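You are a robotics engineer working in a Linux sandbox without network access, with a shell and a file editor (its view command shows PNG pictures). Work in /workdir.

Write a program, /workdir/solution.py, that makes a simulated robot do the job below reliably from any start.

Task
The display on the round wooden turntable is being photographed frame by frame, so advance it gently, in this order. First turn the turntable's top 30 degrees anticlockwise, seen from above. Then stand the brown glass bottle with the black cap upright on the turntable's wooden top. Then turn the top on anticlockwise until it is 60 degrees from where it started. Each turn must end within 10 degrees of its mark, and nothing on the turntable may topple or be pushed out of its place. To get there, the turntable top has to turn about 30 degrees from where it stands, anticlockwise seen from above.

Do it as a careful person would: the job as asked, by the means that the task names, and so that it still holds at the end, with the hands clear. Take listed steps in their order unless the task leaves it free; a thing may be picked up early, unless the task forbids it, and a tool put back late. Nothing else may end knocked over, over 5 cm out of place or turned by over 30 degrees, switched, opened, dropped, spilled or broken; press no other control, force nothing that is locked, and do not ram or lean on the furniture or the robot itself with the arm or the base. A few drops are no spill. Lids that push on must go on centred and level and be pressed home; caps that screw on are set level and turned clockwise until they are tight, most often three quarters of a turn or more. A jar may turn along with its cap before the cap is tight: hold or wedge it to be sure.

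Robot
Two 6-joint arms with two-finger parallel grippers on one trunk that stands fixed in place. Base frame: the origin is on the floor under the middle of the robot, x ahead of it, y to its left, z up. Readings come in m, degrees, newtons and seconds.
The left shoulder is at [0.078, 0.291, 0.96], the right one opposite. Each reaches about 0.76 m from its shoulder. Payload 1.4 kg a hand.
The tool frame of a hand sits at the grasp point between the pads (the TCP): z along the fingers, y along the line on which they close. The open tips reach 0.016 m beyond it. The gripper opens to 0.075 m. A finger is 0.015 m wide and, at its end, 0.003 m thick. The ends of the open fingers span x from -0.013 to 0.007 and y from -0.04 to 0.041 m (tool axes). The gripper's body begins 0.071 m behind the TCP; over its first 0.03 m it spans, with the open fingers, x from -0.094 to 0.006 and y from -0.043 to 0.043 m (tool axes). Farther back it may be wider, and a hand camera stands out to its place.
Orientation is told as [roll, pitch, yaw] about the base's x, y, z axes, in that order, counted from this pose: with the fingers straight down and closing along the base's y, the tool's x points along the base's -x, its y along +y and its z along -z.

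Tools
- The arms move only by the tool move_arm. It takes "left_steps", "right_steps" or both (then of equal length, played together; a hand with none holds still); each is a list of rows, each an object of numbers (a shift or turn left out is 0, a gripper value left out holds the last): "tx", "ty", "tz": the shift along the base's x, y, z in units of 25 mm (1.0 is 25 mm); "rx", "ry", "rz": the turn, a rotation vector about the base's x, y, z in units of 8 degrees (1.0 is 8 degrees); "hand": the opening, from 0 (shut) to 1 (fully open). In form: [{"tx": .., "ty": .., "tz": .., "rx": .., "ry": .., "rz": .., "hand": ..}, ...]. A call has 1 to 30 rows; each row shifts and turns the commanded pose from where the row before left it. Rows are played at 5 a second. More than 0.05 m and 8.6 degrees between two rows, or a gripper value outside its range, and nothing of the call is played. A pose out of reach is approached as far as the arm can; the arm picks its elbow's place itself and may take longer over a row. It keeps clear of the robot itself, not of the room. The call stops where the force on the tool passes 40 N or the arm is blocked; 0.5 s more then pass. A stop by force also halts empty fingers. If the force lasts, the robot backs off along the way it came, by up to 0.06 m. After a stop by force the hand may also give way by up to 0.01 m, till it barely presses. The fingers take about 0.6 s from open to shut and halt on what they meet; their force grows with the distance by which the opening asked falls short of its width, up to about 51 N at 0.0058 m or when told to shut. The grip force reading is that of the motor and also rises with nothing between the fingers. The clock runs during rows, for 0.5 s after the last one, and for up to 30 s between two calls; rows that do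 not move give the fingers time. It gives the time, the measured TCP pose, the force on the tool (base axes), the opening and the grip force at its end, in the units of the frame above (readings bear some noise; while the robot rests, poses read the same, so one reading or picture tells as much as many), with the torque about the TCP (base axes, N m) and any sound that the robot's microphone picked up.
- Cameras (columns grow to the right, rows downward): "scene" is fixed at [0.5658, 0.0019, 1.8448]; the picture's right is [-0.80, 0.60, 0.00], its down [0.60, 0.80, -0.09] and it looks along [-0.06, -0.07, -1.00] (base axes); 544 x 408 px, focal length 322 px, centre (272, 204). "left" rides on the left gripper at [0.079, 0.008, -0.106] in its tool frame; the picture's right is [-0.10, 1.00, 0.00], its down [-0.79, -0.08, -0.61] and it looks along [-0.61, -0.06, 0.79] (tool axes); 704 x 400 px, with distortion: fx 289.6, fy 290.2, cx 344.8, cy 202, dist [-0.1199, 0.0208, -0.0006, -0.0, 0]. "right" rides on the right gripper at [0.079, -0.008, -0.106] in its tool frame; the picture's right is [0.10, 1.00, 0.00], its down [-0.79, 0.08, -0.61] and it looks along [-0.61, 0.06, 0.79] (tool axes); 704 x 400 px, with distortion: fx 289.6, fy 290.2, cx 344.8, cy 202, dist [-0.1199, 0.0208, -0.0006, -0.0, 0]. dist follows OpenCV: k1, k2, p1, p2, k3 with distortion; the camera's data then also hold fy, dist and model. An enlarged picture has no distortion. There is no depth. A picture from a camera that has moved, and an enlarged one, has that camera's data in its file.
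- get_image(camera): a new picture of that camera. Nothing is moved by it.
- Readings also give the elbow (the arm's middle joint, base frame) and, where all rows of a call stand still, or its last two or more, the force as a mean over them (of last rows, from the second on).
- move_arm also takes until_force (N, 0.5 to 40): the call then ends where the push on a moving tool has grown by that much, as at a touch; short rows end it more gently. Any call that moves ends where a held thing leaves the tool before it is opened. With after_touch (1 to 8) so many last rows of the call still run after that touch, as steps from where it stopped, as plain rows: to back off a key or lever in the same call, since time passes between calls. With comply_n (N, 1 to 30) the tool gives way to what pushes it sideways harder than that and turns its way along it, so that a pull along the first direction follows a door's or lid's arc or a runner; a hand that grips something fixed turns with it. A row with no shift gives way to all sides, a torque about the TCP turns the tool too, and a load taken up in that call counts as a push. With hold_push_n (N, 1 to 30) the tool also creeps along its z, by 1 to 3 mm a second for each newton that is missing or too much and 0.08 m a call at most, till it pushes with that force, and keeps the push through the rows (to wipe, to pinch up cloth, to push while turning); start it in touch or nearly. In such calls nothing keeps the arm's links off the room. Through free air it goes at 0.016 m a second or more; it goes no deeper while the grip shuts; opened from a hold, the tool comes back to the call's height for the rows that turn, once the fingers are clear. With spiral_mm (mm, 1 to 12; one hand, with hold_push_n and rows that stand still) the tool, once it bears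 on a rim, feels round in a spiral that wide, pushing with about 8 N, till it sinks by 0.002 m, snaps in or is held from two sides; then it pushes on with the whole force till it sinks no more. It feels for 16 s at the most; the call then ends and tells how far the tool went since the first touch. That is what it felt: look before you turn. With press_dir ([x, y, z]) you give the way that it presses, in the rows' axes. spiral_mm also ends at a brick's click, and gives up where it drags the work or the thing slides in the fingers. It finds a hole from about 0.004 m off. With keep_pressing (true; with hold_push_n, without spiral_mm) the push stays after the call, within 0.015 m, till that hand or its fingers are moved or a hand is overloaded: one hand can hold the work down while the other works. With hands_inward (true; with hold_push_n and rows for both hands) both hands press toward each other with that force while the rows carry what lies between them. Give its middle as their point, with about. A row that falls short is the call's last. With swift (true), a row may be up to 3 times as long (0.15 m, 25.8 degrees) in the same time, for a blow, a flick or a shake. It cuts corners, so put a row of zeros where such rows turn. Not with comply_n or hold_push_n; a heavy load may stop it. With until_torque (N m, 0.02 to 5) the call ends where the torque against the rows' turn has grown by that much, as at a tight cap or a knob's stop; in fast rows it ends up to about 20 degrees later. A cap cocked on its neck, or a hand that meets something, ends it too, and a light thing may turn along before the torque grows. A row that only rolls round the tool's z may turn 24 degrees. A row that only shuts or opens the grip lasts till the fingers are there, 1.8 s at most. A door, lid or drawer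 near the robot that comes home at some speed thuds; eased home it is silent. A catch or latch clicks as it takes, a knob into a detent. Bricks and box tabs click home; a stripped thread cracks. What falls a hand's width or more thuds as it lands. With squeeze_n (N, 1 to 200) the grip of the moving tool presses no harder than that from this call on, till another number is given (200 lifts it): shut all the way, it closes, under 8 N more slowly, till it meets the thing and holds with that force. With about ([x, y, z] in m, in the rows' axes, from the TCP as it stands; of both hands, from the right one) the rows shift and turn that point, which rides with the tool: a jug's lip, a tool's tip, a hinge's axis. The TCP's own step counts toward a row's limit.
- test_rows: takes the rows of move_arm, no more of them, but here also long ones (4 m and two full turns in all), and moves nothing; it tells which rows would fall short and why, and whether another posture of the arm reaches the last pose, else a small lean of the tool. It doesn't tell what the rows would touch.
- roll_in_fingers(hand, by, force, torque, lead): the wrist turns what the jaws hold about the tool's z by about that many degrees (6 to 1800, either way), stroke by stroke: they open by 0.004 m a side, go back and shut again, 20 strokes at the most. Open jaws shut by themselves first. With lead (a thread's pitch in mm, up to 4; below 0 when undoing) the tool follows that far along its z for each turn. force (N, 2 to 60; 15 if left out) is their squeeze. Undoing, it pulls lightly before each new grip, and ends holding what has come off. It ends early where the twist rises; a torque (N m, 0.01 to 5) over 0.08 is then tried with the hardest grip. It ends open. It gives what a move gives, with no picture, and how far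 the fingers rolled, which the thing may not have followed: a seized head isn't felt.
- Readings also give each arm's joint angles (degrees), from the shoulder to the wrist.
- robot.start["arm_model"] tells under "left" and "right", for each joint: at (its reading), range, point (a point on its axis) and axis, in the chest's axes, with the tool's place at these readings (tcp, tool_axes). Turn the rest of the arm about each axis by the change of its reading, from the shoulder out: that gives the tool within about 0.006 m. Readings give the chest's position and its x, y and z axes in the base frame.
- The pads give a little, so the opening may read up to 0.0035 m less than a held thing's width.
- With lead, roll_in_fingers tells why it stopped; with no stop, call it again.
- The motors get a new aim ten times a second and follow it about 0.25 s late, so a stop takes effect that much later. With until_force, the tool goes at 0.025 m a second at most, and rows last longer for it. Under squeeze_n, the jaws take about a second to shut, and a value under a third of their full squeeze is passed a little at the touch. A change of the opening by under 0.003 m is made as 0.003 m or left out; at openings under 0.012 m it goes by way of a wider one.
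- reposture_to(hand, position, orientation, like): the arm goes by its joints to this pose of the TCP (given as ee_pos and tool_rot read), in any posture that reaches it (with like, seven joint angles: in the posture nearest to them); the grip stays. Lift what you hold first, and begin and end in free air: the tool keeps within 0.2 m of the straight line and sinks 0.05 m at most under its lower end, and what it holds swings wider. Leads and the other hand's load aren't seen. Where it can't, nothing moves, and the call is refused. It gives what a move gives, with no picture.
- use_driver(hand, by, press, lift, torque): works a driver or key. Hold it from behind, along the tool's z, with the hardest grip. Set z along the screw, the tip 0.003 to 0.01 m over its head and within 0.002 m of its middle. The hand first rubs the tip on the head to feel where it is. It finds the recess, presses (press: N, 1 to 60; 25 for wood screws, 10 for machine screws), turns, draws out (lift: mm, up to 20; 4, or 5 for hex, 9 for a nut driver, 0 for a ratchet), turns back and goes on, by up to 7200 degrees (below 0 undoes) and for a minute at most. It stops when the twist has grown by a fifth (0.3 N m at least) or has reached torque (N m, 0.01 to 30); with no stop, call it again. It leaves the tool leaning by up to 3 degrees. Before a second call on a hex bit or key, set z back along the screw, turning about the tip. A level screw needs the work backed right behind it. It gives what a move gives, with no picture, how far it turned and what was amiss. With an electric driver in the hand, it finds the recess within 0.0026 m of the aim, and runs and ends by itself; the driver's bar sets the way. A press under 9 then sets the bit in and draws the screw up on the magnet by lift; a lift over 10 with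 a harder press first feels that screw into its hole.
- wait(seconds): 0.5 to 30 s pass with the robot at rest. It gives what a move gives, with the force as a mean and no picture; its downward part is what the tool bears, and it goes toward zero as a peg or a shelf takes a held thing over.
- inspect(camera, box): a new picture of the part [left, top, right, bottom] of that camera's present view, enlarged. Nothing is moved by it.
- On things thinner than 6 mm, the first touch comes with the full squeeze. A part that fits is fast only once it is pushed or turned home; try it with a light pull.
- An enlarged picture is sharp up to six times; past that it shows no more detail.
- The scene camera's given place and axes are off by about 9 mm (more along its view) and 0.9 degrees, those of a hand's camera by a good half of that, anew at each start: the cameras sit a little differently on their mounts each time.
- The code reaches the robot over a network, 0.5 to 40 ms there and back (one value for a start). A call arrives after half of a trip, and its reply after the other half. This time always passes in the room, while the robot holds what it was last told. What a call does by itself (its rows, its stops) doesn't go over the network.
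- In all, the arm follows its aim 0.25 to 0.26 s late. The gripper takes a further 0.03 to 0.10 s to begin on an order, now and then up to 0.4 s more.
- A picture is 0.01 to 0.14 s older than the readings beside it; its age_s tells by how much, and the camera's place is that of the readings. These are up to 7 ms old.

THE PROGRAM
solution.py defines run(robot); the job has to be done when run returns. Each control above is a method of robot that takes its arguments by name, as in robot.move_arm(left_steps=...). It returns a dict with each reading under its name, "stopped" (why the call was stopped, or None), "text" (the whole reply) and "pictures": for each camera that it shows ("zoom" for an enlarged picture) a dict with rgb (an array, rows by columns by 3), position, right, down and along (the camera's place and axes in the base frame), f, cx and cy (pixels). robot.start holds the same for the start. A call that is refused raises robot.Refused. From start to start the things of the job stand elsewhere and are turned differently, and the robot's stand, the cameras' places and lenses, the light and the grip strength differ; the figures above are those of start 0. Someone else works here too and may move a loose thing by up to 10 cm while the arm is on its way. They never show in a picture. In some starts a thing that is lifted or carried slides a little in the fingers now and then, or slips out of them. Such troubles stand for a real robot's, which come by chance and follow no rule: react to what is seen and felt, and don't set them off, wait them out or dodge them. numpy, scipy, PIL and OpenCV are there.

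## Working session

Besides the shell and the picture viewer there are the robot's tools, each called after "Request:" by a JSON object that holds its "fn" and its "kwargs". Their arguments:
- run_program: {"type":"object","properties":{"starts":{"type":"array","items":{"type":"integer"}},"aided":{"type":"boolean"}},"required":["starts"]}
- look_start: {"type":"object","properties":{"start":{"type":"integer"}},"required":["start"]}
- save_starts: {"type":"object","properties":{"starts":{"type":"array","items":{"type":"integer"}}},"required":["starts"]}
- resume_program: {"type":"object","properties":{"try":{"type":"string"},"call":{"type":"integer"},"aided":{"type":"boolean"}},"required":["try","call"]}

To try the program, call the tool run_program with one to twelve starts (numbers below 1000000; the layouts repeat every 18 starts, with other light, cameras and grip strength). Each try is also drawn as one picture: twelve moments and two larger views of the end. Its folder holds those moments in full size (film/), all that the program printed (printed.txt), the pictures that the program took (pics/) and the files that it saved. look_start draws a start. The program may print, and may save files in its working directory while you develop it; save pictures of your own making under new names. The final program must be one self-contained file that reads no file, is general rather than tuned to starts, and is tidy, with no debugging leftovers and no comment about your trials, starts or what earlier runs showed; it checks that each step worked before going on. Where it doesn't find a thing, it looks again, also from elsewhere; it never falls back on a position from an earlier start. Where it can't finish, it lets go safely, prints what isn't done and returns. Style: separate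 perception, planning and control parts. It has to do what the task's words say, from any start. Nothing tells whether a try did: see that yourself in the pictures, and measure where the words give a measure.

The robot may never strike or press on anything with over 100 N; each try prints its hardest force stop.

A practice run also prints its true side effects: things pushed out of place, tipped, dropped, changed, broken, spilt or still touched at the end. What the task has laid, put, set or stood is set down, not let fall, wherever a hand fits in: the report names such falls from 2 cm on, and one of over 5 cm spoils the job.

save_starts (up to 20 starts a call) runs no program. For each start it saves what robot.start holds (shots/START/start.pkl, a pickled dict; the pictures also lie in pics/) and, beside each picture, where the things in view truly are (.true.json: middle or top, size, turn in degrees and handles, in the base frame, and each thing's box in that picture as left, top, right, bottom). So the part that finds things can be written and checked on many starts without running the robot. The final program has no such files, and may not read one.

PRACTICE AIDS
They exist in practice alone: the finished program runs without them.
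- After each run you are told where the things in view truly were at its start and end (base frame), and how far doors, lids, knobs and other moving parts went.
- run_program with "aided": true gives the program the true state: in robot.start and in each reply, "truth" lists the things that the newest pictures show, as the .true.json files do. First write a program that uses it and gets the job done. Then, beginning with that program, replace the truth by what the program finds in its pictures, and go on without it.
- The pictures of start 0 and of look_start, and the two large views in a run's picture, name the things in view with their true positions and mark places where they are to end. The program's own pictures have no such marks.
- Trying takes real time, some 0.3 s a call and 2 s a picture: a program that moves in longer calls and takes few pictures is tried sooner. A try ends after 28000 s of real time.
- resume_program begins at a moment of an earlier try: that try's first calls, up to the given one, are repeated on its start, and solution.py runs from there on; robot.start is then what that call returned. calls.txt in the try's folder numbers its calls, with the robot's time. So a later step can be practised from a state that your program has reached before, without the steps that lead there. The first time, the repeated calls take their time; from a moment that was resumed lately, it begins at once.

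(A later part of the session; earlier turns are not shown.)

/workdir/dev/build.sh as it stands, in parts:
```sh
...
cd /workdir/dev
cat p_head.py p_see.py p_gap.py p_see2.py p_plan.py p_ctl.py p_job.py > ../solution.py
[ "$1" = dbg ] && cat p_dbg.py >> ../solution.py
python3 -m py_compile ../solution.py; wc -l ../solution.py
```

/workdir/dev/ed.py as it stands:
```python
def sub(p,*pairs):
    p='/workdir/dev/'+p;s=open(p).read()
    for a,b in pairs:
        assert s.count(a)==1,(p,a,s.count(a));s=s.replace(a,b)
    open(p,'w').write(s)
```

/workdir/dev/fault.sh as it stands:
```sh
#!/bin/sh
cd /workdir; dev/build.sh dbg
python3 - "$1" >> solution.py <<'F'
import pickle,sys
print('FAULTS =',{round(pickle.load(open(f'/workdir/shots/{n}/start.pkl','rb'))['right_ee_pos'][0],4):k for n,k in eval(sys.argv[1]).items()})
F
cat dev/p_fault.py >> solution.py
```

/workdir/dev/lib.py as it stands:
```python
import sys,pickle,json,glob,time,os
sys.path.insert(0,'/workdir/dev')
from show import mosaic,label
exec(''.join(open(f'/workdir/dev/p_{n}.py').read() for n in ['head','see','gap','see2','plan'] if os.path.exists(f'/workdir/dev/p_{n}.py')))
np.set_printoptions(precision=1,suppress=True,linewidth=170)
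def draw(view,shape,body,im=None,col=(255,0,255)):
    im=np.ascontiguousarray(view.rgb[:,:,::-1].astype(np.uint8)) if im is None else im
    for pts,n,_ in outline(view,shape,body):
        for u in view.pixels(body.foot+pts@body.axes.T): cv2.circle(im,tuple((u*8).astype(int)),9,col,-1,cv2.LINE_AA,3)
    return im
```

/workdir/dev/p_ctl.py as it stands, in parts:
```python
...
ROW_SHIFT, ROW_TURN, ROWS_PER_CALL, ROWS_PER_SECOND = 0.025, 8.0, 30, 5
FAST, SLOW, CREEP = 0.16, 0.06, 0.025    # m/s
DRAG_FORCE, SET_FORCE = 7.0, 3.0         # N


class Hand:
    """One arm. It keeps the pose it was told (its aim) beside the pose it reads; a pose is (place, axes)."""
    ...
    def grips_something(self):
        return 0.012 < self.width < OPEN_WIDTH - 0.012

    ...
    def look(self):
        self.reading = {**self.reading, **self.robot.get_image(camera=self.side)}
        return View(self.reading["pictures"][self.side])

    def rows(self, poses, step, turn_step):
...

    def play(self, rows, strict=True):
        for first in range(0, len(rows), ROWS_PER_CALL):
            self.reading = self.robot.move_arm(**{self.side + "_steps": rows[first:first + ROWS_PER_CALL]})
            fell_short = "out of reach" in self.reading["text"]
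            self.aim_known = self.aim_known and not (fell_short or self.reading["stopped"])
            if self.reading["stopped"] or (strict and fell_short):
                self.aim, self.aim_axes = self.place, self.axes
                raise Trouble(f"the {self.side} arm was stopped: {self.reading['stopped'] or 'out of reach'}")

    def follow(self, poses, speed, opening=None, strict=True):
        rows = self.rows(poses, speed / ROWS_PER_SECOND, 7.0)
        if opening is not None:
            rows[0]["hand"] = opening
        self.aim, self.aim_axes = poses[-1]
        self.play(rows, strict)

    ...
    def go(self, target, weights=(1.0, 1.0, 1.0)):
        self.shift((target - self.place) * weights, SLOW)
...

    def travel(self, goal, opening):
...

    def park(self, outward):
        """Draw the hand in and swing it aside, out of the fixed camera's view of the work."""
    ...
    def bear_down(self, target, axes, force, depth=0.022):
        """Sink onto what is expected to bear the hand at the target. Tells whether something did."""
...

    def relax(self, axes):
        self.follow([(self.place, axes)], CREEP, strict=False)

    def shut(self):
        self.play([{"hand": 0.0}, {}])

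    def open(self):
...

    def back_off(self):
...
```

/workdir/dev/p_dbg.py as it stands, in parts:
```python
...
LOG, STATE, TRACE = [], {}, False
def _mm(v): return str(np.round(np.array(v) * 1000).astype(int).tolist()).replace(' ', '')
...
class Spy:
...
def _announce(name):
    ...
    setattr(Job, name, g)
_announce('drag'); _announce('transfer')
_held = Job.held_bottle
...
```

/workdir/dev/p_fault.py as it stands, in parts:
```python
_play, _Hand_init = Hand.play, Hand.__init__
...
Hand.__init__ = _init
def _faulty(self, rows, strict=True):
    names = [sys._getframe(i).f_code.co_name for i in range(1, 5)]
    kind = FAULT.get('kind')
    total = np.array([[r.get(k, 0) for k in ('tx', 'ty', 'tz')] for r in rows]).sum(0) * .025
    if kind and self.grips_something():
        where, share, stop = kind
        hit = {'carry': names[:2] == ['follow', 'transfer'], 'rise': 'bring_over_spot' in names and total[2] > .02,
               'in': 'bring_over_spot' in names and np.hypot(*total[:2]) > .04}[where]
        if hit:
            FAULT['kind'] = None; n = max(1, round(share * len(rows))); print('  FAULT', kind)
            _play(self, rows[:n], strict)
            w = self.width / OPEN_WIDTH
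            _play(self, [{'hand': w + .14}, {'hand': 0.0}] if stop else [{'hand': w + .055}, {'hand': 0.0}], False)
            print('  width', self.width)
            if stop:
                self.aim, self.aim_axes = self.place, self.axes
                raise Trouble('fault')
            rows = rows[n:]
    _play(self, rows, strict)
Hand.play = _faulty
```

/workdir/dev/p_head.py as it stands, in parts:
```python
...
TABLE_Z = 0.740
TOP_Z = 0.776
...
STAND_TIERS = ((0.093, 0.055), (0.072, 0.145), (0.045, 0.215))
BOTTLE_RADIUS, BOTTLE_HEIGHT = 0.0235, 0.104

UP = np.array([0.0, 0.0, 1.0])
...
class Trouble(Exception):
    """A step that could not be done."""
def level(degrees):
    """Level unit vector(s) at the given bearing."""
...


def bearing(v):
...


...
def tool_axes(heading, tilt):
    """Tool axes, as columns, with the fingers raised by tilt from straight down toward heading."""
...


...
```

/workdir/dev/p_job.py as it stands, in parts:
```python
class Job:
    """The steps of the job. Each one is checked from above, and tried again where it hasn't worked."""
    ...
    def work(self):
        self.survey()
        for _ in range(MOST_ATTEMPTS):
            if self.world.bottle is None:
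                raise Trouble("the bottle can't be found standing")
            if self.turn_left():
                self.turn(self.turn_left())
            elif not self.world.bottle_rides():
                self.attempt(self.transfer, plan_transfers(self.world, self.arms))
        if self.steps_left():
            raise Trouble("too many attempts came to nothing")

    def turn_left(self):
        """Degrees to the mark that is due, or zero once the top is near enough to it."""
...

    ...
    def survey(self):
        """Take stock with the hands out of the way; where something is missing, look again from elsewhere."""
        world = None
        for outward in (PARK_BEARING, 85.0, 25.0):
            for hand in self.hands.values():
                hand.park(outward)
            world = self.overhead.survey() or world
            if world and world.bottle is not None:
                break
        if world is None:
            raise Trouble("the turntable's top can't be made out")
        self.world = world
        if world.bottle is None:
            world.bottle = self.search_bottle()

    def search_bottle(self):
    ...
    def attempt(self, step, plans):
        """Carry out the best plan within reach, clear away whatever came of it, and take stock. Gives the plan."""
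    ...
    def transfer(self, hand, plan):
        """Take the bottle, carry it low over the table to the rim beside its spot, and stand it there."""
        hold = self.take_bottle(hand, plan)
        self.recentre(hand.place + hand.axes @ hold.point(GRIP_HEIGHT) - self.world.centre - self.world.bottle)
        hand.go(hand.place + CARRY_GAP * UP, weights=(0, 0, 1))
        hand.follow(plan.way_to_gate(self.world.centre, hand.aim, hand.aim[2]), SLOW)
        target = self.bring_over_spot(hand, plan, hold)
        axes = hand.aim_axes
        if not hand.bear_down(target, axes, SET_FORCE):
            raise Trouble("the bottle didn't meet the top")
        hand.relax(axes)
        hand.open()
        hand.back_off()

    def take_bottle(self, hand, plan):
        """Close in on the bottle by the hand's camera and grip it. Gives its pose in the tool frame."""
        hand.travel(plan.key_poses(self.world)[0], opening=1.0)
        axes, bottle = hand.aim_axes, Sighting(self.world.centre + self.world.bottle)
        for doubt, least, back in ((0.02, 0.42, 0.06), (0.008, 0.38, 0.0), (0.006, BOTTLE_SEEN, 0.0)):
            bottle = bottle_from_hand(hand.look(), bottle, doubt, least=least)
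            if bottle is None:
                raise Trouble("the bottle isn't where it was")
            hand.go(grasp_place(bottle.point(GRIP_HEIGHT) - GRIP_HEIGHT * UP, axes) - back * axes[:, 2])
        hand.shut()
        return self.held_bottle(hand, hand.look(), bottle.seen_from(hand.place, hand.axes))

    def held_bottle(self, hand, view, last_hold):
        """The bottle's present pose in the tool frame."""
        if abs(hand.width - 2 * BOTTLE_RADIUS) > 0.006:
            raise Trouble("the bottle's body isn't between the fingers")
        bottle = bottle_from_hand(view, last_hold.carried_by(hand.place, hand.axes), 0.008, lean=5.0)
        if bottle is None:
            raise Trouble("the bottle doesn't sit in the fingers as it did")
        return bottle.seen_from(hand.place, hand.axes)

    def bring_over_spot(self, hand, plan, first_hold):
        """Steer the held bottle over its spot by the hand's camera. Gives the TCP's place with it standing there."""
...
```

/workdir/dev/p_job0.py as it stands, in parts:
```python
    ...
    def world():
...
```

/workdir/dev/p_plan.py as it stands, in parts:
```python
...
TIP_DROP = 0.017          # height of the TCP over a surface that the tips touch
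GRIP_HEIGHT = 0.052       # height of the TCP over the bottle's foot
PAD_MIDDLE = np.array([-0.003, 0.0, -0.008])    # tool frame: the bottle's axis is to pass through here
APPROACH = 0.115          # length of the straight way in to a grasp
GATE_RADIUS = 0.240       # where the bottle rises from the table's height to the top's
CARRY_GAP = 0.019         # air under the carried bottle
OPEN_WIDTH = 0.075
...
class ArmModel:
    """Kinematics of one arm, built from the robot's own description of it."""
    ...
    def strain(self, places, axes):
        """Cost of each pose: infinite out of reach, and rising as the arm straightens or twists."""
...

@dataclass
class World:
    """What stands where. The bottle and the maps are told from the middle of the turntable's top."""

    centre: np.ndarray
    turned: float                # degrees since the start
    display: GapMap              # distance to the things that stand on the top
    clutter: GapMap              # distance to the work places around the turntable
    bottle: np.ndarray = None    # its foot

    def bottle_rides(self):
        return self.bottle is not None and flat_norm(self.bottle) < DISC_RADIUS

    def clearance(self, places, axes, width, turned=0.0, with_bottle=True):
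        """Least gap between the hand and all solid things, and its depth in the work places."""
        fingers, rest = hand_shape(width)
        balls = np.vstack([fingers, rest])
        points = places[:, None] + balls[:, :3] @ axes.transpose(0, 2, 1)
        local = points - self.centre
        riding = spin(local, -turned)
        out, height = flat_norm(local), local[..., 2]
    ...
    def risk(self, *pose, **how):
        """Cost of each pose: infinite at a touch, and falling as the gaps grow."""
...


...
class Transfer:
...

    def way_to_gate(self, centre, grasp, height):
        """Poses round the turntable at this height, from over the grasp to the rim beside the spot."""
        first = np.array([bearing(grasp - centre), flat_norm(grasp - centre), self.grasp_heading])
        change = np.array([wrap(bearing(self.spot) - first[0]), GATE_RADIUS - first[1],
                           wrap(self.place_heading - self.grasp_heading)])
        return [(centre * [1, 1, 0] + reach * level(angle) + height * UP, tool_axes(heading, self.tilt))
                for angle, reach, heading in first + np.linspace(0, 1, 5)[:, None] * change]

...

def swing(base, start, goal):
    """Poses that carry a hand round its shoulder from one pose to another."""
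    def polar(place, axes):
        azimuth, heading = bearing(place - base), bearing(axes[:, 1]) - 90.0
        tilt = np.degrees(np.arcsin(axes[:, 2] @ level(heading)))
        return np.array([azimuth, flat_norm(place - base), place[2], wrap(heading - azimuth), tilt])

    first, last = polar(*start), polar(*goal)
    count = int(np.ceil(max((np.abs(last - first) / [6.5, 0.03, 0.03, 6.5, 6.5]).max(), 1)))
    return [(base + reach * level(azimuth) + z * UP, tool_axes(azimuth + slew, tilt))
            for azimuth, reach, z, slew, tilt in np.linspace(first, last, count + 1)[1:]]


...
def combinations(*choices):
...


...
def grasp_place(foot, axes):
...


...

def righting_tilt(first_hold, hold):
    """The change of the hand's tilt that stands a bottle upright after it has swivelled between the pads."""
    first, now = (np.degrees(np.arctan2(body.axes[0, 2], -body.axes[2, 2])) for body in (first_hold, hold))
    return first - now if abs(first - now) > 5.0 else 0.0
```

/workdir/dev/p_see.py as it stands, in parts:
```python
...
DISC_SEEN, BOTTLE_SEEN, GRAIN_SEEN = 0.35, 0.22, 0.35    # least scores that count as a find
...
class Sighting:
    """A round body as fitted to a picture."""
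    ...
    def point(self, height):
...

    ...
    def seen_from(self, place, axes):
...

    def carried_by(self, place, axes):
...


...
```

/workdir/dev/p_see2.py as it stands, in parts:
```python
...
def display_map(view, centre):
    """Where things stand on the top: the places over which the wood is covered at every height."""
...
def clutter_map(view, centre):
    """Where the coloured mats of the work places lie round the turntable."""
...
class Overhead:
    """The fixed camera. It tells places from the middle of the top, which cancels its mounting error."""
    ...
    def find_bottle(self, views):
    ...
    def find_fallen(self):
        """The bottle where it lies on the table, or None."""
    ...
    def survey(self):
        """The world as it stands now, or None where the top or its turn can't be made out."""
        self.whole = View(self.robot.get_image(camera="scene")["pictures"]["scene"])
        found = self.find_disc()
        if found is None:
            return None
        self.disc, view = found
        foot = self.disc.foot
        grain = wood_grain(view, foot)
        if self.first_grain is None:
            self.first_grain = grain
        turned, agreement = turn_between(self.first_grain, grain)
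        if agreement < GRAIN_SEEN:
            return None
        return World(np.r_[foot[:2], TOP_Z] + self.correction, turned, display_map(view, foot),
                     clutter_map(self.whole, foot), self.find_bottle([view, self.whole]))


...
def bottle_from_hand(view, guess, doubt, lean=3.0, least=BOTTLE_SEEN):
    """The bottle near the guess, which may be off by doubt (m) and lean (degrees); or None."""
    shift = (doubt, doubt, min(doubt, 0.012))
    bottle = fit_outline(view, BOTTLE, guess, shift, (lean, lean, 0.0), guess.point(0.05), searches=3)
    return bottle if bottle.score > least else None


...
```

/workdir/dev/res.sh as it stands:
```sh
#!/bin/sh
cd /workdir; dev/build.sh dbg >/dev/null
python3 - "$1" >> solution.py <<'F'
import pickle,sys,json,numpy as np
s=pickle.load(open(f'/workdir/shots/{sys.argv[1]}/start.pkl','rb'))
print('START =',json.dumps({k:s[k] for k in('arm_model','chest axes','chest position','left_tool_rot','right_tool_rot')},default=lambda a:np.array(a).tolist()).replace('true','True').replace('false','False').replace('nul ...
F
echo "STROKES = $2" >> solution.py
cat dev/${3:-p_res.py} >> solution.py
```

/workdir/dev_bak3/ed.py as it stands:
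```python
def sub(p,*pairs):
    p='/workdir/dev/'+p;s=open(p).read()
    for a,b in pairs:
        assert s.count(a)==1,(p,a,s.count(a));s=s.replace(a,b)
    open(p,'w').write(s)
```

```bash
cd /workdir/dev; python3 - <<'E'
from ed import sub
sub('p_see2.py',
("""        return World(np.r_[foot[:2], TOP_Z] + self.correction, turned, display_map(view, foot),
                     clutter_map(self.whole, foot), self.find_bottle([view, self.whole]))
""","""        bottle = self.find_bottle([view, self.whole])
        return World(np.r_[foot[:2], TOP_Z] + self.correction, turned, display_map(view, foot),
                     clutter_map(self.whole, foot), bottle, self.find_fallen() if bottle is None else None)
"""),
("(lean, lean, 0.0), guess.point(0.05)","(lean, lean, lean), guess.point(0.05)"))
sub('p_plan.py',
("""GRIP_HEIGHT = 0.052       # height of the TCP over the bottle's foot
""","""GRIP_HEIGHT = 0.052       # height of the TCP over the bottle's foot
CAP_HEIGHT = 0.096        # the same for a pinch of its cap
"""),
("""    bottle: np.ndarray = None    # its foot
""","""    bottle: np.ndarray = None    # its foot, where it stands
    fallen: Sighting = None      # its pose, where it lies
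"""),
("""def swing(base, start, goal):""",'''@dataclass
class Righting:
    """A light pinch of the fallen bottle's cap, from which it swings upright as it is lifted."""

    side: str
    heading: float
    tilt: float
    spot: np.ndarray
    cost: float

    def key_poses(self, world):
        axes, cap = tool_axes(self.heading, self.tilt), world.centre + world.fallen.point(CAP_HEIGHT)
        return [(cap - APPROACH * axes[:, 2], axes), (cap - 0.012 * UP, axes),
                (world.centre + self.spot + (CAP_HEIGHT + CARRY_GAP) * UP, axes)]

    def resembles(self, other):
        return isinstance(other, Righting) and (other.side, other.tilt) == (self.side, self.tilt)


def swing(base, start, goal):'''),
("""def righting_tilt(first_hold, hold):""",'''def plan_rightings(world, arms):
    """Ways to stand the fallen bottle up again beside the turntable."""
    spot = (GATE_RADIUS + 0.02) * level(bearing(world.fallen.point(0.05))) + (TABLE_Z - TOP_Z) * UP
    heading, tilt = combinations(bearing(world.fallen.axes[:, 2]) + np.array([0.0, 180.0]), [0.0, 15.0, -15.0, 30.0])
    rightings = [Righting(side, *pose, spot, abs(pose[1]) / 15) for side in arms for pose in zip(heading, tilt)]
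    for plan in rightings:
        places, axes = map(np.array, zip(*plan.key_poses(world)))
        plan.cost += np.max(arms[plan.side].strain(places, axes) + world.risk(places, axes, OPEN_WIDTH))
    return [plan for plan in rightings if np.isfinite(plan.cost)]


def righting_tilt(first_hold, hold):'''))
sub('p_ctl.py',
("""DRAG_FORCE, SET_FORCE = 7.0, 3.0         # N
""","""DRAG_FORCE, SET_FORCE = 7.0, 3.0         # N
FULL_GRIP, LOOSE_GRIP = 200.0, 3.0       # N
"""),
("def play(self, rows, strict=True):","def play(self, rows, strict=True, **options):"),
("""_steps": rows[first:first + ROWS_PER_CALL]})""","""_steps": rows[first:first + ROWS_PER_CALL]}, **options)"""),
("""    def shut(self):
        self.play([{"hand": 0.0}, {}])
""","""    def shut(self, squeeze):
        self.play([{"hand": 0.0}, {}], squeeze_n=squeeze)
"""))
sub('p_job.py',("hand.shut()","hand.shut(FULL_GRIP)"))
sub('p_fault.py',("def _faulty(self, rows, strict=True):","def _faulty(self, rows, strict=True, **o):"),("    _play(self, rows, strict)\nHand","    _play(self, rows, strict, **o)\nHand"))
E
cat > p_res2.py <<'E'

def stand_up(self, hand, plan):
    def tell(s):
        r = self.overhead.robot.get_image(camera='scene'); print(s, hand.width, hand.reading[hand.side+'_grasp_force'], _mm(hand.place), STATE['bottle']['centre'], STATE['bottle']['tilt'])
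    hand.travel(plan.key_poses(self.world)[0], opening=1.0)
    axes, bottle = hand.aim_axes, self.world.fallen.carried_by(self.world.centre, np.eye(3))
    for doubt, back in ((0.02, 0.06), (0.008, 0.0), (0.006, 0.0)):
        bottle = bottle_from_hand(hand.look(), bottle, doubt, least=0.1)
        print(bottle.score, _mm(bottle.point(CAP_HEIGHT)), bottle.axes[:, 2])
        hand.go(bottle.point(CAP_HEIGHT) - (back + 0.004) * axes[:, 2])
    hand.shut(LOOSE_GRIP); tell('shut'); hand.look()
    hand.follow([(hand.aim + (CAP_HEIGHT - BOTTLE_RADIUS + 0.01) * UP - 0.05 * level(bearing(bottle.axes[:, 2])), axes)], SLOW); tell('lift'); hand.look()
    target = self.world.centre + plan.spot + CAP_HEIGHT * UP
    hand.go(target + CARRY_GAP * UP); tell('over'); hand.look()
    hand.bear_down(target, axes, SET_FORCE); tell('down'); hand.look()
    hand.relax(axes); tell('relax')
    hand.open(); tell('open')
    hand.back_off()
Job.stand_up = stand_up
def run(robot):
    spy = Spy(robot)
    hands = {}
    for side in ('left', 'right'):
        h = Hand.__new__(Hand); h.robot, h.side, h.reading, h.aim_known = spy, side, robot.start, True
        h.model = ArmModel(START, side); h.aim, h.aim_axes = h.place, h.axes; hands[side] = h
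    job = Job.__new__(Job); job.hands = hands; job.arms = {k: h.model for k, h in hands.items()}; job.overhead = Overhead(spy); job.failures = []
    try:
        for hand in job.hands.values(): hand.park(60)
        job.world = job.overhead.survey()
        P = plan_rightings(job.world, job.arms); print([(p.side, round(p.heading), p.tilt.item(), round(p.cost, 1).item()) for p in P])
        job.attempt(job.stand_up, P)
    finally: pickle.dump(LOG, open('log.pkl', 'wb'))
E
cd ..; dev/res.sh 3 0 p_res2.py; grep -n "" runs/028_start3/calls.txt | sed -n 40,62p | cut -d: -f2 | tr '\n' ';'; cat runs/028_start3/printed.txt
```

```text
40 71.5 s move_arm;41 72.2 s move_arm;42 73.5 s move_arm;43 75.1 s move_arm;44 77.2 s move_arm;45 83.1 s move_arm;46 83.2 s get_image;47 83.2 s inspect;48 84.9 s inspect;49 85.1 s inspect;50 85.3 s inspect;51 87.2 s move_arm;52 89.0 s move_arm;53 89.0 s get_image;54 89.1 s inspect;55 90.7 s inspect;56 90.9 s inspect;57 91.1 s inspect;58 94.2 s move_arm;59 97.1 s move_arm;60 97.1 s get_image;61 97.2 s inspect;62 98.8 s inspect;  c5 surv 0.0 155.0 [-227,57,-36] [-231,55,23]0 e105 f6
   right 205.0 30.0 7.4 35.0 1.0
  c14 bear True [5,2,0]
  c22 surv 29.0 184.2 [-227,56,-36] [-231,55,23]0 e70 f8
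   right 45.0 23.0 -1.4 180 7.8
  FAULT ('in', 0.5, 1)
  width 0.0
This step is begun anew: fault
  c80 surv 29.0 184.3 None [-283,24,-4]91 e89 f8
Not done: standing the bottle on the top; turning the top to 60 degrees (the bottle can't be found standing).
```

Request:
{"fn": "resume_program", "kwargs": {"try": "runs/028_start3", "call": 45, "aided": true}}

```text
start 3: the program ran to its end; ended at 165 s after 60 calls; force stops 0; side effects: oil lemon tipped; picture: runs/030_start3/film.png
truly, at the start (base frame, m): turntable top middle [0.712, -0.019, 0.767], turned to 155.0 degrees (shut 0.0, open 360.0); lemon fragrance bottle middle [0.481, 0.036, 0.79], turned 35.0 degrees; wooden turntable top [0.712, -0.019, 0.776], turned -25.0 degrees; probe cover middle [0.459, 0.399, 0.942], turned 170.0 degrees; candle wick middle [0.473, 0.31, 0.805], turned 112.0 degrees; fragrance bottle cap middle [0.481, 0.036, 0.836], turned 35.0 degrees; number two thermometer middle [0.478, 0.337, 0.852], turned 170.0 degrees; glass measuring jug middle [0.468, 0.313, 0.811], turned -14.0 degrees; number two cork trivet middle [0.496, 0.321, 0.745], turned -80.0 degrees; number two scale power button middle [0.378, 0.469, 0.761], slid to -0.0 (shut 0.0, open 0.001); dropper cap middle [0.659, 0.084, 0.855], turned -130.0 degrees; dropper cap middle [0.614, -0.01, 0.855], turned -67.0 degrees; laminated work mat middle [0.492, 0.42, 0.74], turned -90.0 degrees; dye bottle middle [0.659, 0.084, 0.82], turned -130.0 degrees; number four scale tare button middle [0.389, -0.323, 0.761], slid to -0.0 (shut 0.0, open 0.001); dye bottle middle [0.614, -0.01, 0.82], turned -67.0 degrees
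truly, at the end (base frame, m): turntable top middle [0.712, -0.019, 0.767], turned to 184.3 degrees (shut 0.0, open 360.0); lemon fragrance bottle middle [0.424, 0.037, 0.763], turned 79.0 degrees; probe cover middle [0.459, 0.399, 0.942], turned 170.0 degrees; number two scale power button middle [0.378, 0.469, 0.761], slid to -0.0 (shut 0.0, open 0.001); number two scale tare button middle [0.38, 0.534, 0.761], slid to -0.0 (shut 0.0, open 0.001); checked cloth middle [0.219, -0.515, 0.682], its own corners [[0.302, -0.648, 0.587], [0.294, -0.372, 0.589], [0.199, -0.394, 0.552], [0.214, -0.646, 0.557]], 24% lying open; number four scale power button middle [0.389, -0.388, 0.761], slid to -0.0 (shut 0.0, open 0.001); number four thermometer middle [0.495, -0.564, 0.851], turned -38.0 degrees; glass measuring jug middle [0.46, -0.561, 0.811], turned 54.0 degrees; candle wick middle [0.465, -0.552, 0.798], turned 123.0 degrees; number two scale middle [0.447, 0.499, 0.75], turned -92.0 degrees; rose candle middle [0.385, 0.705, 0.786], turned -155.0 degrees; number four scale tare button middle [0.389, -0.323, 0.761], slid to -0.0 (shut 0.0, open 0.001); probe cover middle [0.546, -0.603, 0.941], turned -38.0 degrees; glass measuring jug middle [0.468, 0.313, 0.811], turned -14.0 degrees; candle wick middle [0.473, 0.31, 0.805], turned 112.0 degrees
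truly, parts that move: turntable top turns from 0 (shut) to 360 (open) degrees: 155 at the start, 155 to 184.5 on the way, 184.3 at the end; number two scale power button slides from 0 (shut) to 1 (open) mm: -0 at the start, -0 to -0 on the way, -0 at the end; number four scale tare button slides from 0 (shut) to 1 (open) mm: -0 at the start, -0 to -0 on the way, -0 at the end; number two scale tare button slides from 0 (shut) to 1 (open) mm: -0 at the start, -0 to -0 on the way, -0 at the end; number four scale power button slides from 0 (shut) to 1 (open) mm: -0 at the start, -0 to -0 on the way, -0 at the end; spray trigger turns from 0 (shut) to 22 (open) degrees: -0 at the start, -0 to -0 on the way, -0 at the end
[('left', 356, 15.0, 2.4), ('left', 356, 30.0, 2.7), ('right', 356, 15.0, 2.1), ('right', 356, 30.0, 2.9)]
0.7031829357147217 [382,-19,761] [-0.99864708  0.02621516  0.04490854]
0.5907776951789856 [380,-12,760] [-0.99981794  0.01822422  0.00565458]
0.5836063027381897 [388,-10,759] [-0.99605913  0.01616084  0.08720688]
shut 0.0293 7.0 [387,-9,762] [0.43, 0.002, 0.763] 91
  c23 stopped in row 9 (right hand): the held thing left the tool; the commanded pose is now the measured one
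This step is begun anew: the right arm was stopped: stopped in row 9 (right hand): the held thing left the tool; the commanded pose is now the measured one
  c26 bear True [-2,0,-3]
  c27 MOVED [0.455, -0.003, 0.792] [0.424, 0.037, 0.763] [0.1695, 0.4883, 1.0291] [0.4286, -0.0116, 0.8321]
  c60 surv 0.0 184.3 [-305,59,-52] [-288,56,-4]91 e61 f9
```

```bash
cd /workdir; cat dev/v.py; ls runs/030_start3/pics | grep png | tr '\n' ' '; python3 - <<'E'
import pickle
L=pickle.load(open('runs/030_start3/log.pkl','rb'))
for i,e in enumerate(L): print(i,e['where'],e['state'].get('call'),[round(f['score'],2) for f in e['fits']])
E
```

```text
from lib import *
# usage: v.py RUN [indices...] ; without indices lists entries
L=pickle.load(open(glob.glob(f'runs/*{sys.argv[1]}/log.pkl')[-1],'rb'))
if len(sys.argv)==2:
    print('; '.join(f"{i} c{e['state'].get('call')} {e['where'][1]} {[round(f['score'],2) for f in e['fits']]}".replace(', ',',') for i,e in enumerate(L)))
else:
    ims=[]
    for i in map(int,sys.argv[2:]):
        e=L[i];v=View(e['pic']);im=np.ascontiguousarray(e['pic']['rgb'][:,:,::-1])
        for f in e['fits']: im=draw(v,DISC if f['disc'] else BOTTLE,Sighting(f['foot'],f['axes']),im)
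        ims.append(label(im,f"{i} {[round(f['score'],2) for f in e['fits']]}"))
    mosaic(ims,2 if len(ims)<5 else 3,'pics/a.png',1 if len(ims)<5 else 0.75)
061_scene.png 062_zoom.png 063_zoom.png 064_zoom.png 065_zoom.png 066_zoom.png 070_right.png 074_right.png 078_right.png 082_scene.png 083_right.png 095_scene.png 096_zoom.png 097_zoom.png 098_zoom.png 099_zoom.png 100_zoom.png 104_scene.png 105_zoom.png 106_zoom.png 107_zoom.png 108_zoom.png 109_zoom.png 113_scene.png 114_zoom.png 115_zoom.png 116_zoom.png 117_zoom.png 118_zoom.png 123_left.png 126_left.png 0 ['__init__', 'survey', 'run'] 3 [0.48, 0.29, 0.43, 0.35]
1 ['__init__', 'close_up', 'fit_disc'] 4 [0.86, 0.22, 0.13, 0.33, 0.07]
2 ['__init__', 'close_up', 'bottle_at'] 5 [0.23]
3 ['__init__', 'close_up', 'bottle_at'] 6 [0.17]
4 ['__init__', 'close_up', 'bottle_at'] 7 [0.23]
5 ['__init__', 'close_up', 'find_fallen'] 8 [0.31, 0.24, 0.64, 0.64, 0.64, 0.64, 0.24, 0.19]
6 ['__init__', 'look', 'stand_up'] 11 [0.7]
7 ['__init__', 'look', 'stand_up'] 15 [0.59]
8 ['__init__', 'look', 'stand_up'] 18 [0.58]
9 ['__init__', 'look', 'stand_up'] 22 []
10 ['__init__', 'survey', 'survey'] 32 [0.42, 0.3, 0.35, 0.48]
11 ['__init__', 'close_up', 'fit_disc'] 33 [0.86, 0.15, 0.12, 0.08, 0.13]
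12 ['__init__', 'close_up', 'bottle_at'] 34 [0.24]
13 ['__init__', 'close_up', 'bottle_at'] 35 [0.22]
14 ['__init__', 'close_up', 'bottle_at'] 36 [0.23]
15 ['__init__', 'close_up', 'find_fallen'] 37 [0.34, 0.23, 0.68, 0.68, 0.68, 0.68, 0.23, 0.29]
16 ['__init__', 'survey', 'survey'] 40 [0.42, 0.3, 0.34, 0.48]
17 ['__init__', 'close_up', 'fit_disc'] 41 [0.85, 0.15, 0.12, 0.08, 0.12]
18 ['__init__', 'close_up', 'bottle_at'] 42 [0.27]
19 ['__init__', 'close_up', 'bottle_at'] 43 [0.22]
20 ['__init__', 'close_up', 'bottle_at'] 44 [0.25]
21 ['__init__', 'close_up', 'find_fallen'] 45 [0.35, 0.23, 0.68, 0.68, 0.66, 0.68, 0.18, 0.35]
22 ['__init__', 'survey', 'survey'] 48 [0.42, 0.32, 0.3, 0.27]
23 ['__init__', 'close_up', 'fit_disc'] 49 [0.85, 0.15, 0.12, 0.07, 0.14]
24 ['__init__', 'close_up', 'bottle_at'] 50 [0.21]
25 ['__init__', 'close_up', 'bottle_at'] 51 [0.25]
26 ['__init__', 'close_up', 'bottle_at'] 52 [0.16]
27 ['__init__', 'close_up', 'find_fallen'] 53 [0.34, 0.19, 0.67, 0.67, 0.67, 0.67, 0.17, 0.24]
28 ['__init__', 'look', 'search_bottle'] 57 [0.99, 0.99, 0.99, 0.99, 0.99, 0.99, 0.36, 0.21, 0.22, 0.19]
29 ['__init__', 'look', 'search_bottle'] 59 [0.99, 1.0, 0.99, 0.97, 0.99, 0.99, 0.46, 0.23, 0.28, 0.31]
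```

View /workdir/runs/030_start3/film.png

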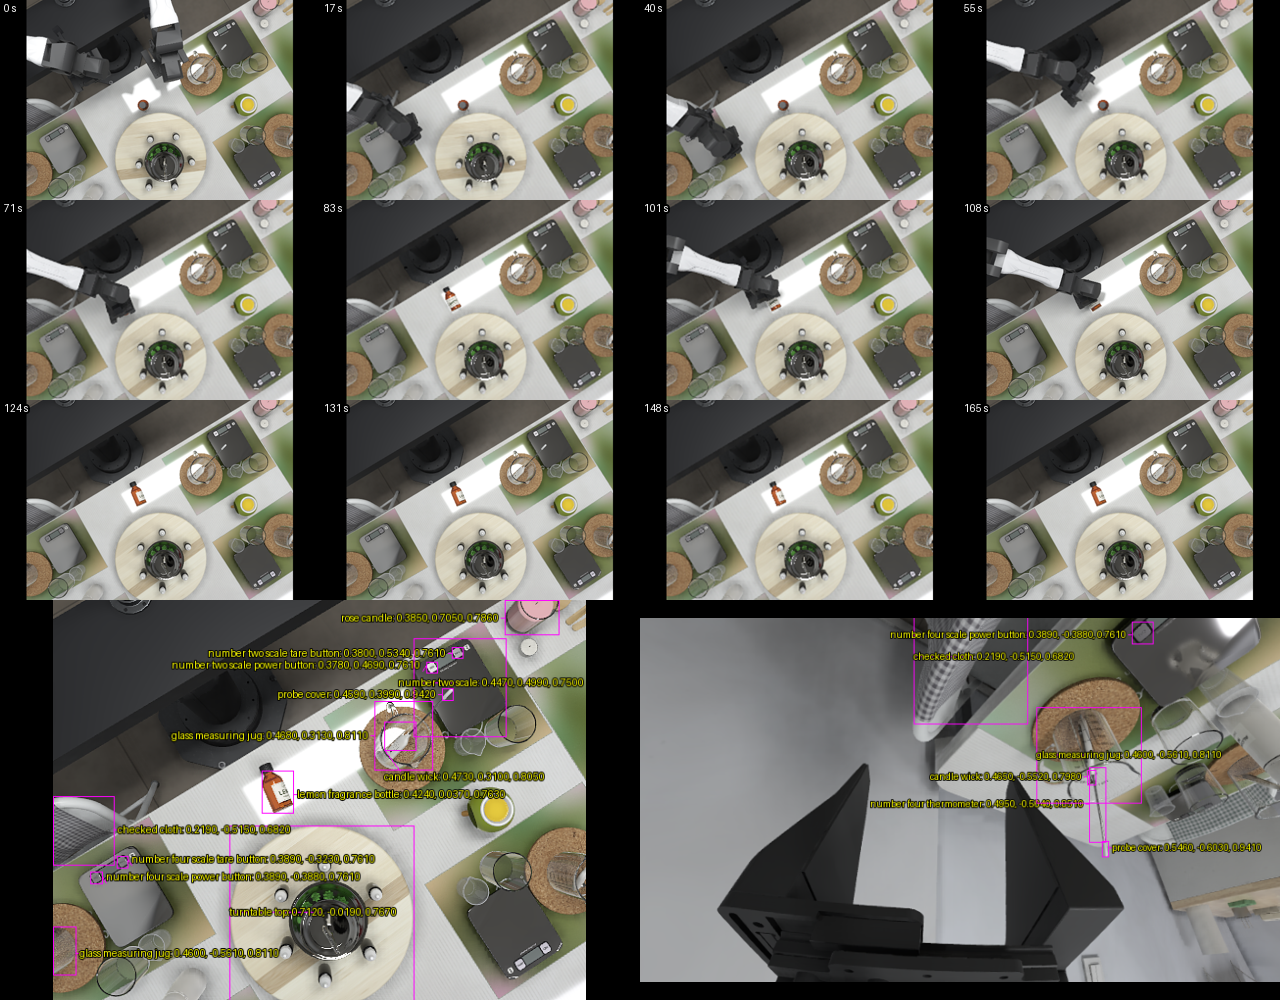

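```bash
cd /workdir/dev; python3 - <<'E'
from ed import sub
sub('p_job.py',("""            if world and world.bottle is not None:
                break""","""            if world and world.has_bottle():
                break"""),("""        if world.bottle is None:
            world.bottle = self.search_bottle()""","""        if not world.has_bottle():
            world.bottle = self.search_bottle()"""))
sub('p_plan.py',("""    def bottle_rides(self):""","""    def has_bottle(self):
        return self.bottle is not None or self.fallen is not None

    def bottle_rides(self):"""))
sub('p_res2.py',("""    hand.follow([(hand.aim + (CAP_HEIGHT - BOTTLE_RADIUS + 0.01) * UP - 0.05 * level(bearing(bottle.axes[:, 2])), axes)], SLOW); tell('lift'); hand.look()
""","""    hanging = (hand.aim + (CAP_HEIGHT - BOTTLE_RADIUS + 0.025) * UP - 0.07 * level(bearing(bottle.axes[:, 2])), axes)
    for _ in range(3):
        try:
            hand.follow([hanging], SLOW); break
        except Trouble as t: tell('stop')
    tell('lift'); hand.look()
"""))
E
cd ..; dev/res.sh 3 0 p_res2.py
```

```text
(no output)
```

Request:
{"fn": "resume_program", "kwargs": {"try": "runs/028_start3", "call": 45, "aided": true}}

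```text
start 3: the program ran to its end; ended at 129 s after 43 calls; force stops 0; side effects: none; picture: runs/031_start3/film.png
truly, at the start (base frame, m): turntable top middle [0.712, -0.019, 0.767], turned to 155.0 degrees (shut 0.0, open 360.0); lemon fragrance bottle middle [0.481, 0.036, 0.79], turned 35.0 degrees; wooden turntable top [0.712, -0.019, 0.776], turned -25.0 degrees; probe cover middle [0.459, 0.399, 0.942], turned 170.0 degrees; candle wick middle [0.473, 0.31, 0.805], turned 112.0 degrees; fragrance bottle cap middle [0.481, 0.036, 0.836], turned 35.0 degrees; number two thermometer middle [0.478, 0.337, 0.852], turned 170.0 degrees; glass measuring jug middle [0.468, 0.313, 0.811], turned -14.0 degrees; number two cork trivet middle [0.496, 0.321, 0.745], turned -80.0 degrees; number two scale power button middle [0.378, 0.469, 0.761], slid to -0.0 (shut 0.0, open 0.001); dropper cap middle [0.659, 0.084, 0.855], turned -130.0 degrees; dropper cap middle [0.614, -0.01, 0.855], turned -67.0 degrees; laminated work mat middle [0.492, 0.42, 0.74], turned -90.0 degrees; dye bottle middle [0.659, 0.084, 0.82], turned -130.0 degrees; number four scale tare button middle [0.389, -0.323, 0.761], slid to -0.0 (shut 0.0, open 0.001); dye bottle middle [0.614, -0.01, 0.82], turned -67.0 degrees
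truly, at the end (base frame, m): turntable top middle [0.712, -0.019, 0.767], turned to 184.3 degrees (shut 0.0, open 360.0); lemon fragrance bottle middle [0.463, 0.005, 0.79], turned 72.0 degrees; probe cover middle [0.459, 0.399, 0.942], turned 170.0 degrees; number two scale power button middle [0.378, 0.469, 0.761], slid to -0.0 (shut 0.0, open 0.001); number two scale tare button middle [0.38, 0.534, 0.761], slid to -0.0 (shut 0.0, open 0.001); checked cloth middle [0.219, -0.515, 0.682], its own corners [[0.302, -0.648, 0.587], [0.294, -0.372, 0.589], [0.199, -0.394, 0.552], [0.214, -0.646, 0.557]], 24% lying open; number four scale power button middle [0.389, -0.388, 0.761], slid to -0.0 (shut 0.0, open 0.001); number four thermometer middle [0.495, -0.564, 0.851], turned -38.0 degrees; glass measuring jug middle [0.46, -0.561, 0.811], turned 54.0 degrees; candle wick middle [0.465, -0.552, 0.798], turned 123.0 degrees; number two scale middle [0.447, 0.499, 0.75], turned -92.0 degrees; rose candle middle [0.385, 0.705, 0.786], turned -155.0 degrees; number four scale tare button middle [0.389, -0.323, 0.761], slid to -0.0 (shut 0.0, open 0.001); probe cover middle [0.546, -0.603, 0.941], turned -38.0 degrees; glass measuring jug middle [0.468, 0.313, 0.811], turned -14.0 degrees; candle wick middle [0.473, 0.31, 0.805], turned 112.0 degrees
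truly, parts that move: turntable top turns from 0 (shut) to 360 (open) degrees: 155 at the start, 155 to 184.3 on the way, 184.3 at the end; number two scale power button slides from 0 (shut) to 1 (open) mm: -0 at the start, -0 to -0 on the way, -0 at the end; number four scale tare button slides from 0 (shut) to 1 (open) mm: -0 at the start, -0 to -0 on the way, -0 at the end; number two scale tare button slides from 0 (shut) to 1 (open) mm: -0 at the start, -0 to -0 on the way, -0 at the end; number four scale power button slides from 0 (shut) to 1 (open) mm: -0 at the start, -0 to -0 on the way, -0 at the end
[('left', 356, 15.0, 2.4), ('left', 356, 30.0, 2.8), ('right', 356, 15.0, 2.1), ('right', 356, 30.0, 2.9)]
0.7065570950508118 [382,-19,762] [-0.9984806   0.02652983  0.04829761]
0.593916118144989 [381,-13,760] [-0.99977093  0.01810462 -0.01141519]
0.6131199598312378 [387,-10,759] [-0.99681035  0.0145762   0.07846437]
shut 0.0296 6.7 [385,-10,763] [0.43, 0.002, 0.763] 91
lift 0.0274 3.4 [452,-14,856] [0.458, -0.002, 0.801] 14
over 0.0274 3.0 [448,-7,855] [0.455, 0.003, 0.801] 14
  c29 MOVED [0.455, 0.003, 0.801] [0.461, 0.007, 0.793] [0.1694, 0.4878, 1.0289] [0.4475, -0.0074, 0.8553]
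  c32 bear True [11,0,8]
down 0.0274 3.2 [456,-7,844] [0.461, 0.005, 0.793] 10
  c34 MOVED [0.461, 0.005, 0.793] [0.453, 0.003, 0.792] [0.1694, 0.4878, 1.0288] [0.4559, -0.0067, 0.844]
relax 0.0274 3.0 [452,-9,845] [0.453, 0.003, 0.792] 8
  c36 MOVED [0.453, 0.003, 0.792] [0.463, 0.005, 0.79] [0.1694, 0.4878, 1.0288] [0.4525, -0.0091, 0.8449]
open 0.0749 0.1 [456,-7,847] [0.463, 0.005, 0.79] 0
  c43 surv 0.0 184.3 [-247,26,-36] [-249,24,23]0 e47 f13
```

```bash
cd /workdir/dev; python3 - <<'E'
from ed import sub
import re
s=open('p_plan.py').read()
a=s.index('@dataclass\nclass Righting:'); b=s.index('def swing(base')
s=s[:a]+'''@dataclass
class Righting:
    """A loose pinch of the fallen bottle's cap, from which it swings upright as it is lifted."""

    side: str
    heading: float
    tilt: float
    spot: np.ndarray
    cost: float

    def grip_place(self, bottle):
        return bottle.point(CAP_HEIGHT) - 0.004 * tool_axes(self.heading, self.tilt)[:, 2]

    def way_up(self, world, pinch):
        """Poses up and on to the spot. The hand tips with the swing, which the pads' friction stops short."""
        lying = world.fallen.axes[:, 2]
        axes = tool_axes(self.heading, self.tilt + 10.0 * lying @ level(self.heading))
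        hanging = pinch + CAP_HEIGHT * UP - 0.07 * lying
        return [(hanging, axes), (np.r_[(world.centre + self.spot)[:2], hanging[2]], axes)]

    def key_poses(self, world):
        axes, pinch = tool_axes(self.heading, self.tilt), world.centre + self.grip_place(world.fallen)
        return [(pinch - APPROACH * axes[:, 2], axes), (pinch - 0.012 * UP, axes), *self.way_up(world, pinch)]

    def resembles(self, other):
        return isinstance(other, Righting) and (other.side, other.tilt) == (self.side, self.tilt)


'''+s[b:]
open('p_plan.py','w').write(s)
sub('p_plan.py',
("""    def way_to_gate(self, centre, grasp, height):""","""    def grip_place(self, bottle):
        return grasp_place(bottle.point(GRIP_HEIGHT) - GRIP_HEIGHT * UP, tool_axes(self.grasp_heading, self.tilt))

    def way_to_gate(self, centre, grasp, height):"""),
("""    heading, tilt = combinations(bearing(world.fallen.axes[:, 2]) + np.array([0.0, 180.0]), [0.0, 15.0, -15.0, 30.0])
    rightings = [Righting(side, *pose, spot, abs(pose[1]) / 15) for side in arms for pose in zip(heading, tilt)]
""","""    rightings = [Righting(side, bearing(way * world.fallen.axes[:, 2]), tilt, spot, abs(tilt) / 15)
                 for side in arms for way in (1, -1) for tilt in (0.0, 15.0, -15.0, 30.0)]
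"""))
s=open('p_job.py').read()
a=s.index('    def take_bottle('); b=s.index('    def held_bottle(')
s=s[:a]+'''    def take_bottle(self, hand, plan, bottle, squeeze):
        """Close in on the bottle by the hand's camera and grip it. Gives its pose in the tool frame."""
        hand.travel(plan.key_poses(self.world)[0], opening=1.0)
        bottle = replace(bottle, foot=self.world.centre + bottle.foot)
        for doubt, least, back in ((0.02, 0.42, 0.06), (0.008, 0.38, 0.0), (0.006, BOTTLE_SEEN, 0.0)):
            bottle = bottle_from_hand(hand.look(), bottle, doubt, least=least)
            if bottle is None:
                raise Trouble("the bottle isn't where it was")
            hand.go(plan.grip_place(bottle) - back * hand.aim_axes[:, 2])
        hand.shut(squeeze)
        return bottle.seen_from(hand.place, hand.axes)

'''+s[b:]
open('p_job.py','w').write(s)
sub('p_job.py',
("""            if self.world.bottle is None:
                raise Trouble("the bottle can't be found standing")
            if self.turn_left():""","""            if not self.world.has_bottle():
                raise Trouble("the bottle can't be found")
            if self.world.bottle is None:
                self.attempt(self.stand_up, plan_rightings(self.world, self.arms))
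            elif self.turn_left():"""),
("""        hold = self.take_bottle(hand, plan)
""","""        hold = self.take_bottle(hand, plan, Sighting(self.world.bottle), FULL_GRIP)
        hold = self.held_bottle(hand, hand.look(), hold)
"""),
("""        target = self.bring_over_spot(hand, plan, hold)
        axes = hand.aim_axes
        if not hand.bear_down(target, axes, SET_FORCE):
            raise Trouble("the bottle didn't meet the top")
        hand.relax(axes)
        hand.open()
        hand.back_off()
""","""        hand.set_down(self.bring_over_spot(hand, plan, hold))

    def stand_up(self, hand, plan):
        \"\"\"Lift the fallen bottle by its cap and stand it on the table.\"\"\"
        self.take_bottle(hand, plan, self.world.fallen, LOOSE_GRIP)
        if abs(hand.width - 2 * CAP_RADIUS) > 0.005:
            raise Trouble("the bottle's cap isn't between the fingers")
        way = plan.way_up(self.world, hand.aim)
        with suppress(Trouble):    # the robot may take the swing for a loss of the bottle, and stop
            hand.follow(way[:1], SLOW)
        if not hand.grips_something():
            raise Trouble("the cap slid out of the fingers")
        hand.follow(way, SLOW)
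        hand.set_down(self.world.centre + plan.spot + (CAP_HEIGHT + 0.004) * UP)
"""))
sub('p_ctl.py',("""    def relax(self, axes):""","""    def set_down(self, target):
        \"\"\"Stand the held bottle on what is expected to bear it with the TCP at the target, and draw back.\"\"\"
        axes = self.aim_axes
        if not self.bear_down(target, axes, SET_FORCE):
            raise Trouble("nothing bears the bottle")
        self.relax(axes)
        self.open()
        self.back_off()

    def relax(self, axes):"""))
sub('p_head.py',("BOTTLE_RADIUS, BOTTLE_HEIGHT = 0.0235, 0.104","BOTTLE_RADIUS, BOTTLE_HEIGHT, CAP_RADIUS = 0.0235, 0.104, 0.014"))
sub('p_dbg.py',("_announce('drag'); _announce('transfer')","_announce('drag'); _announce('transfer'); _announce('stand_up')"))
E
cd ..; dev/fault.sh "{2:('rise',1,1),3:('in',.5,1),8:('in',.4,1),6:('in',.3,1)}"
```

```text
1321 ../solution.py
```

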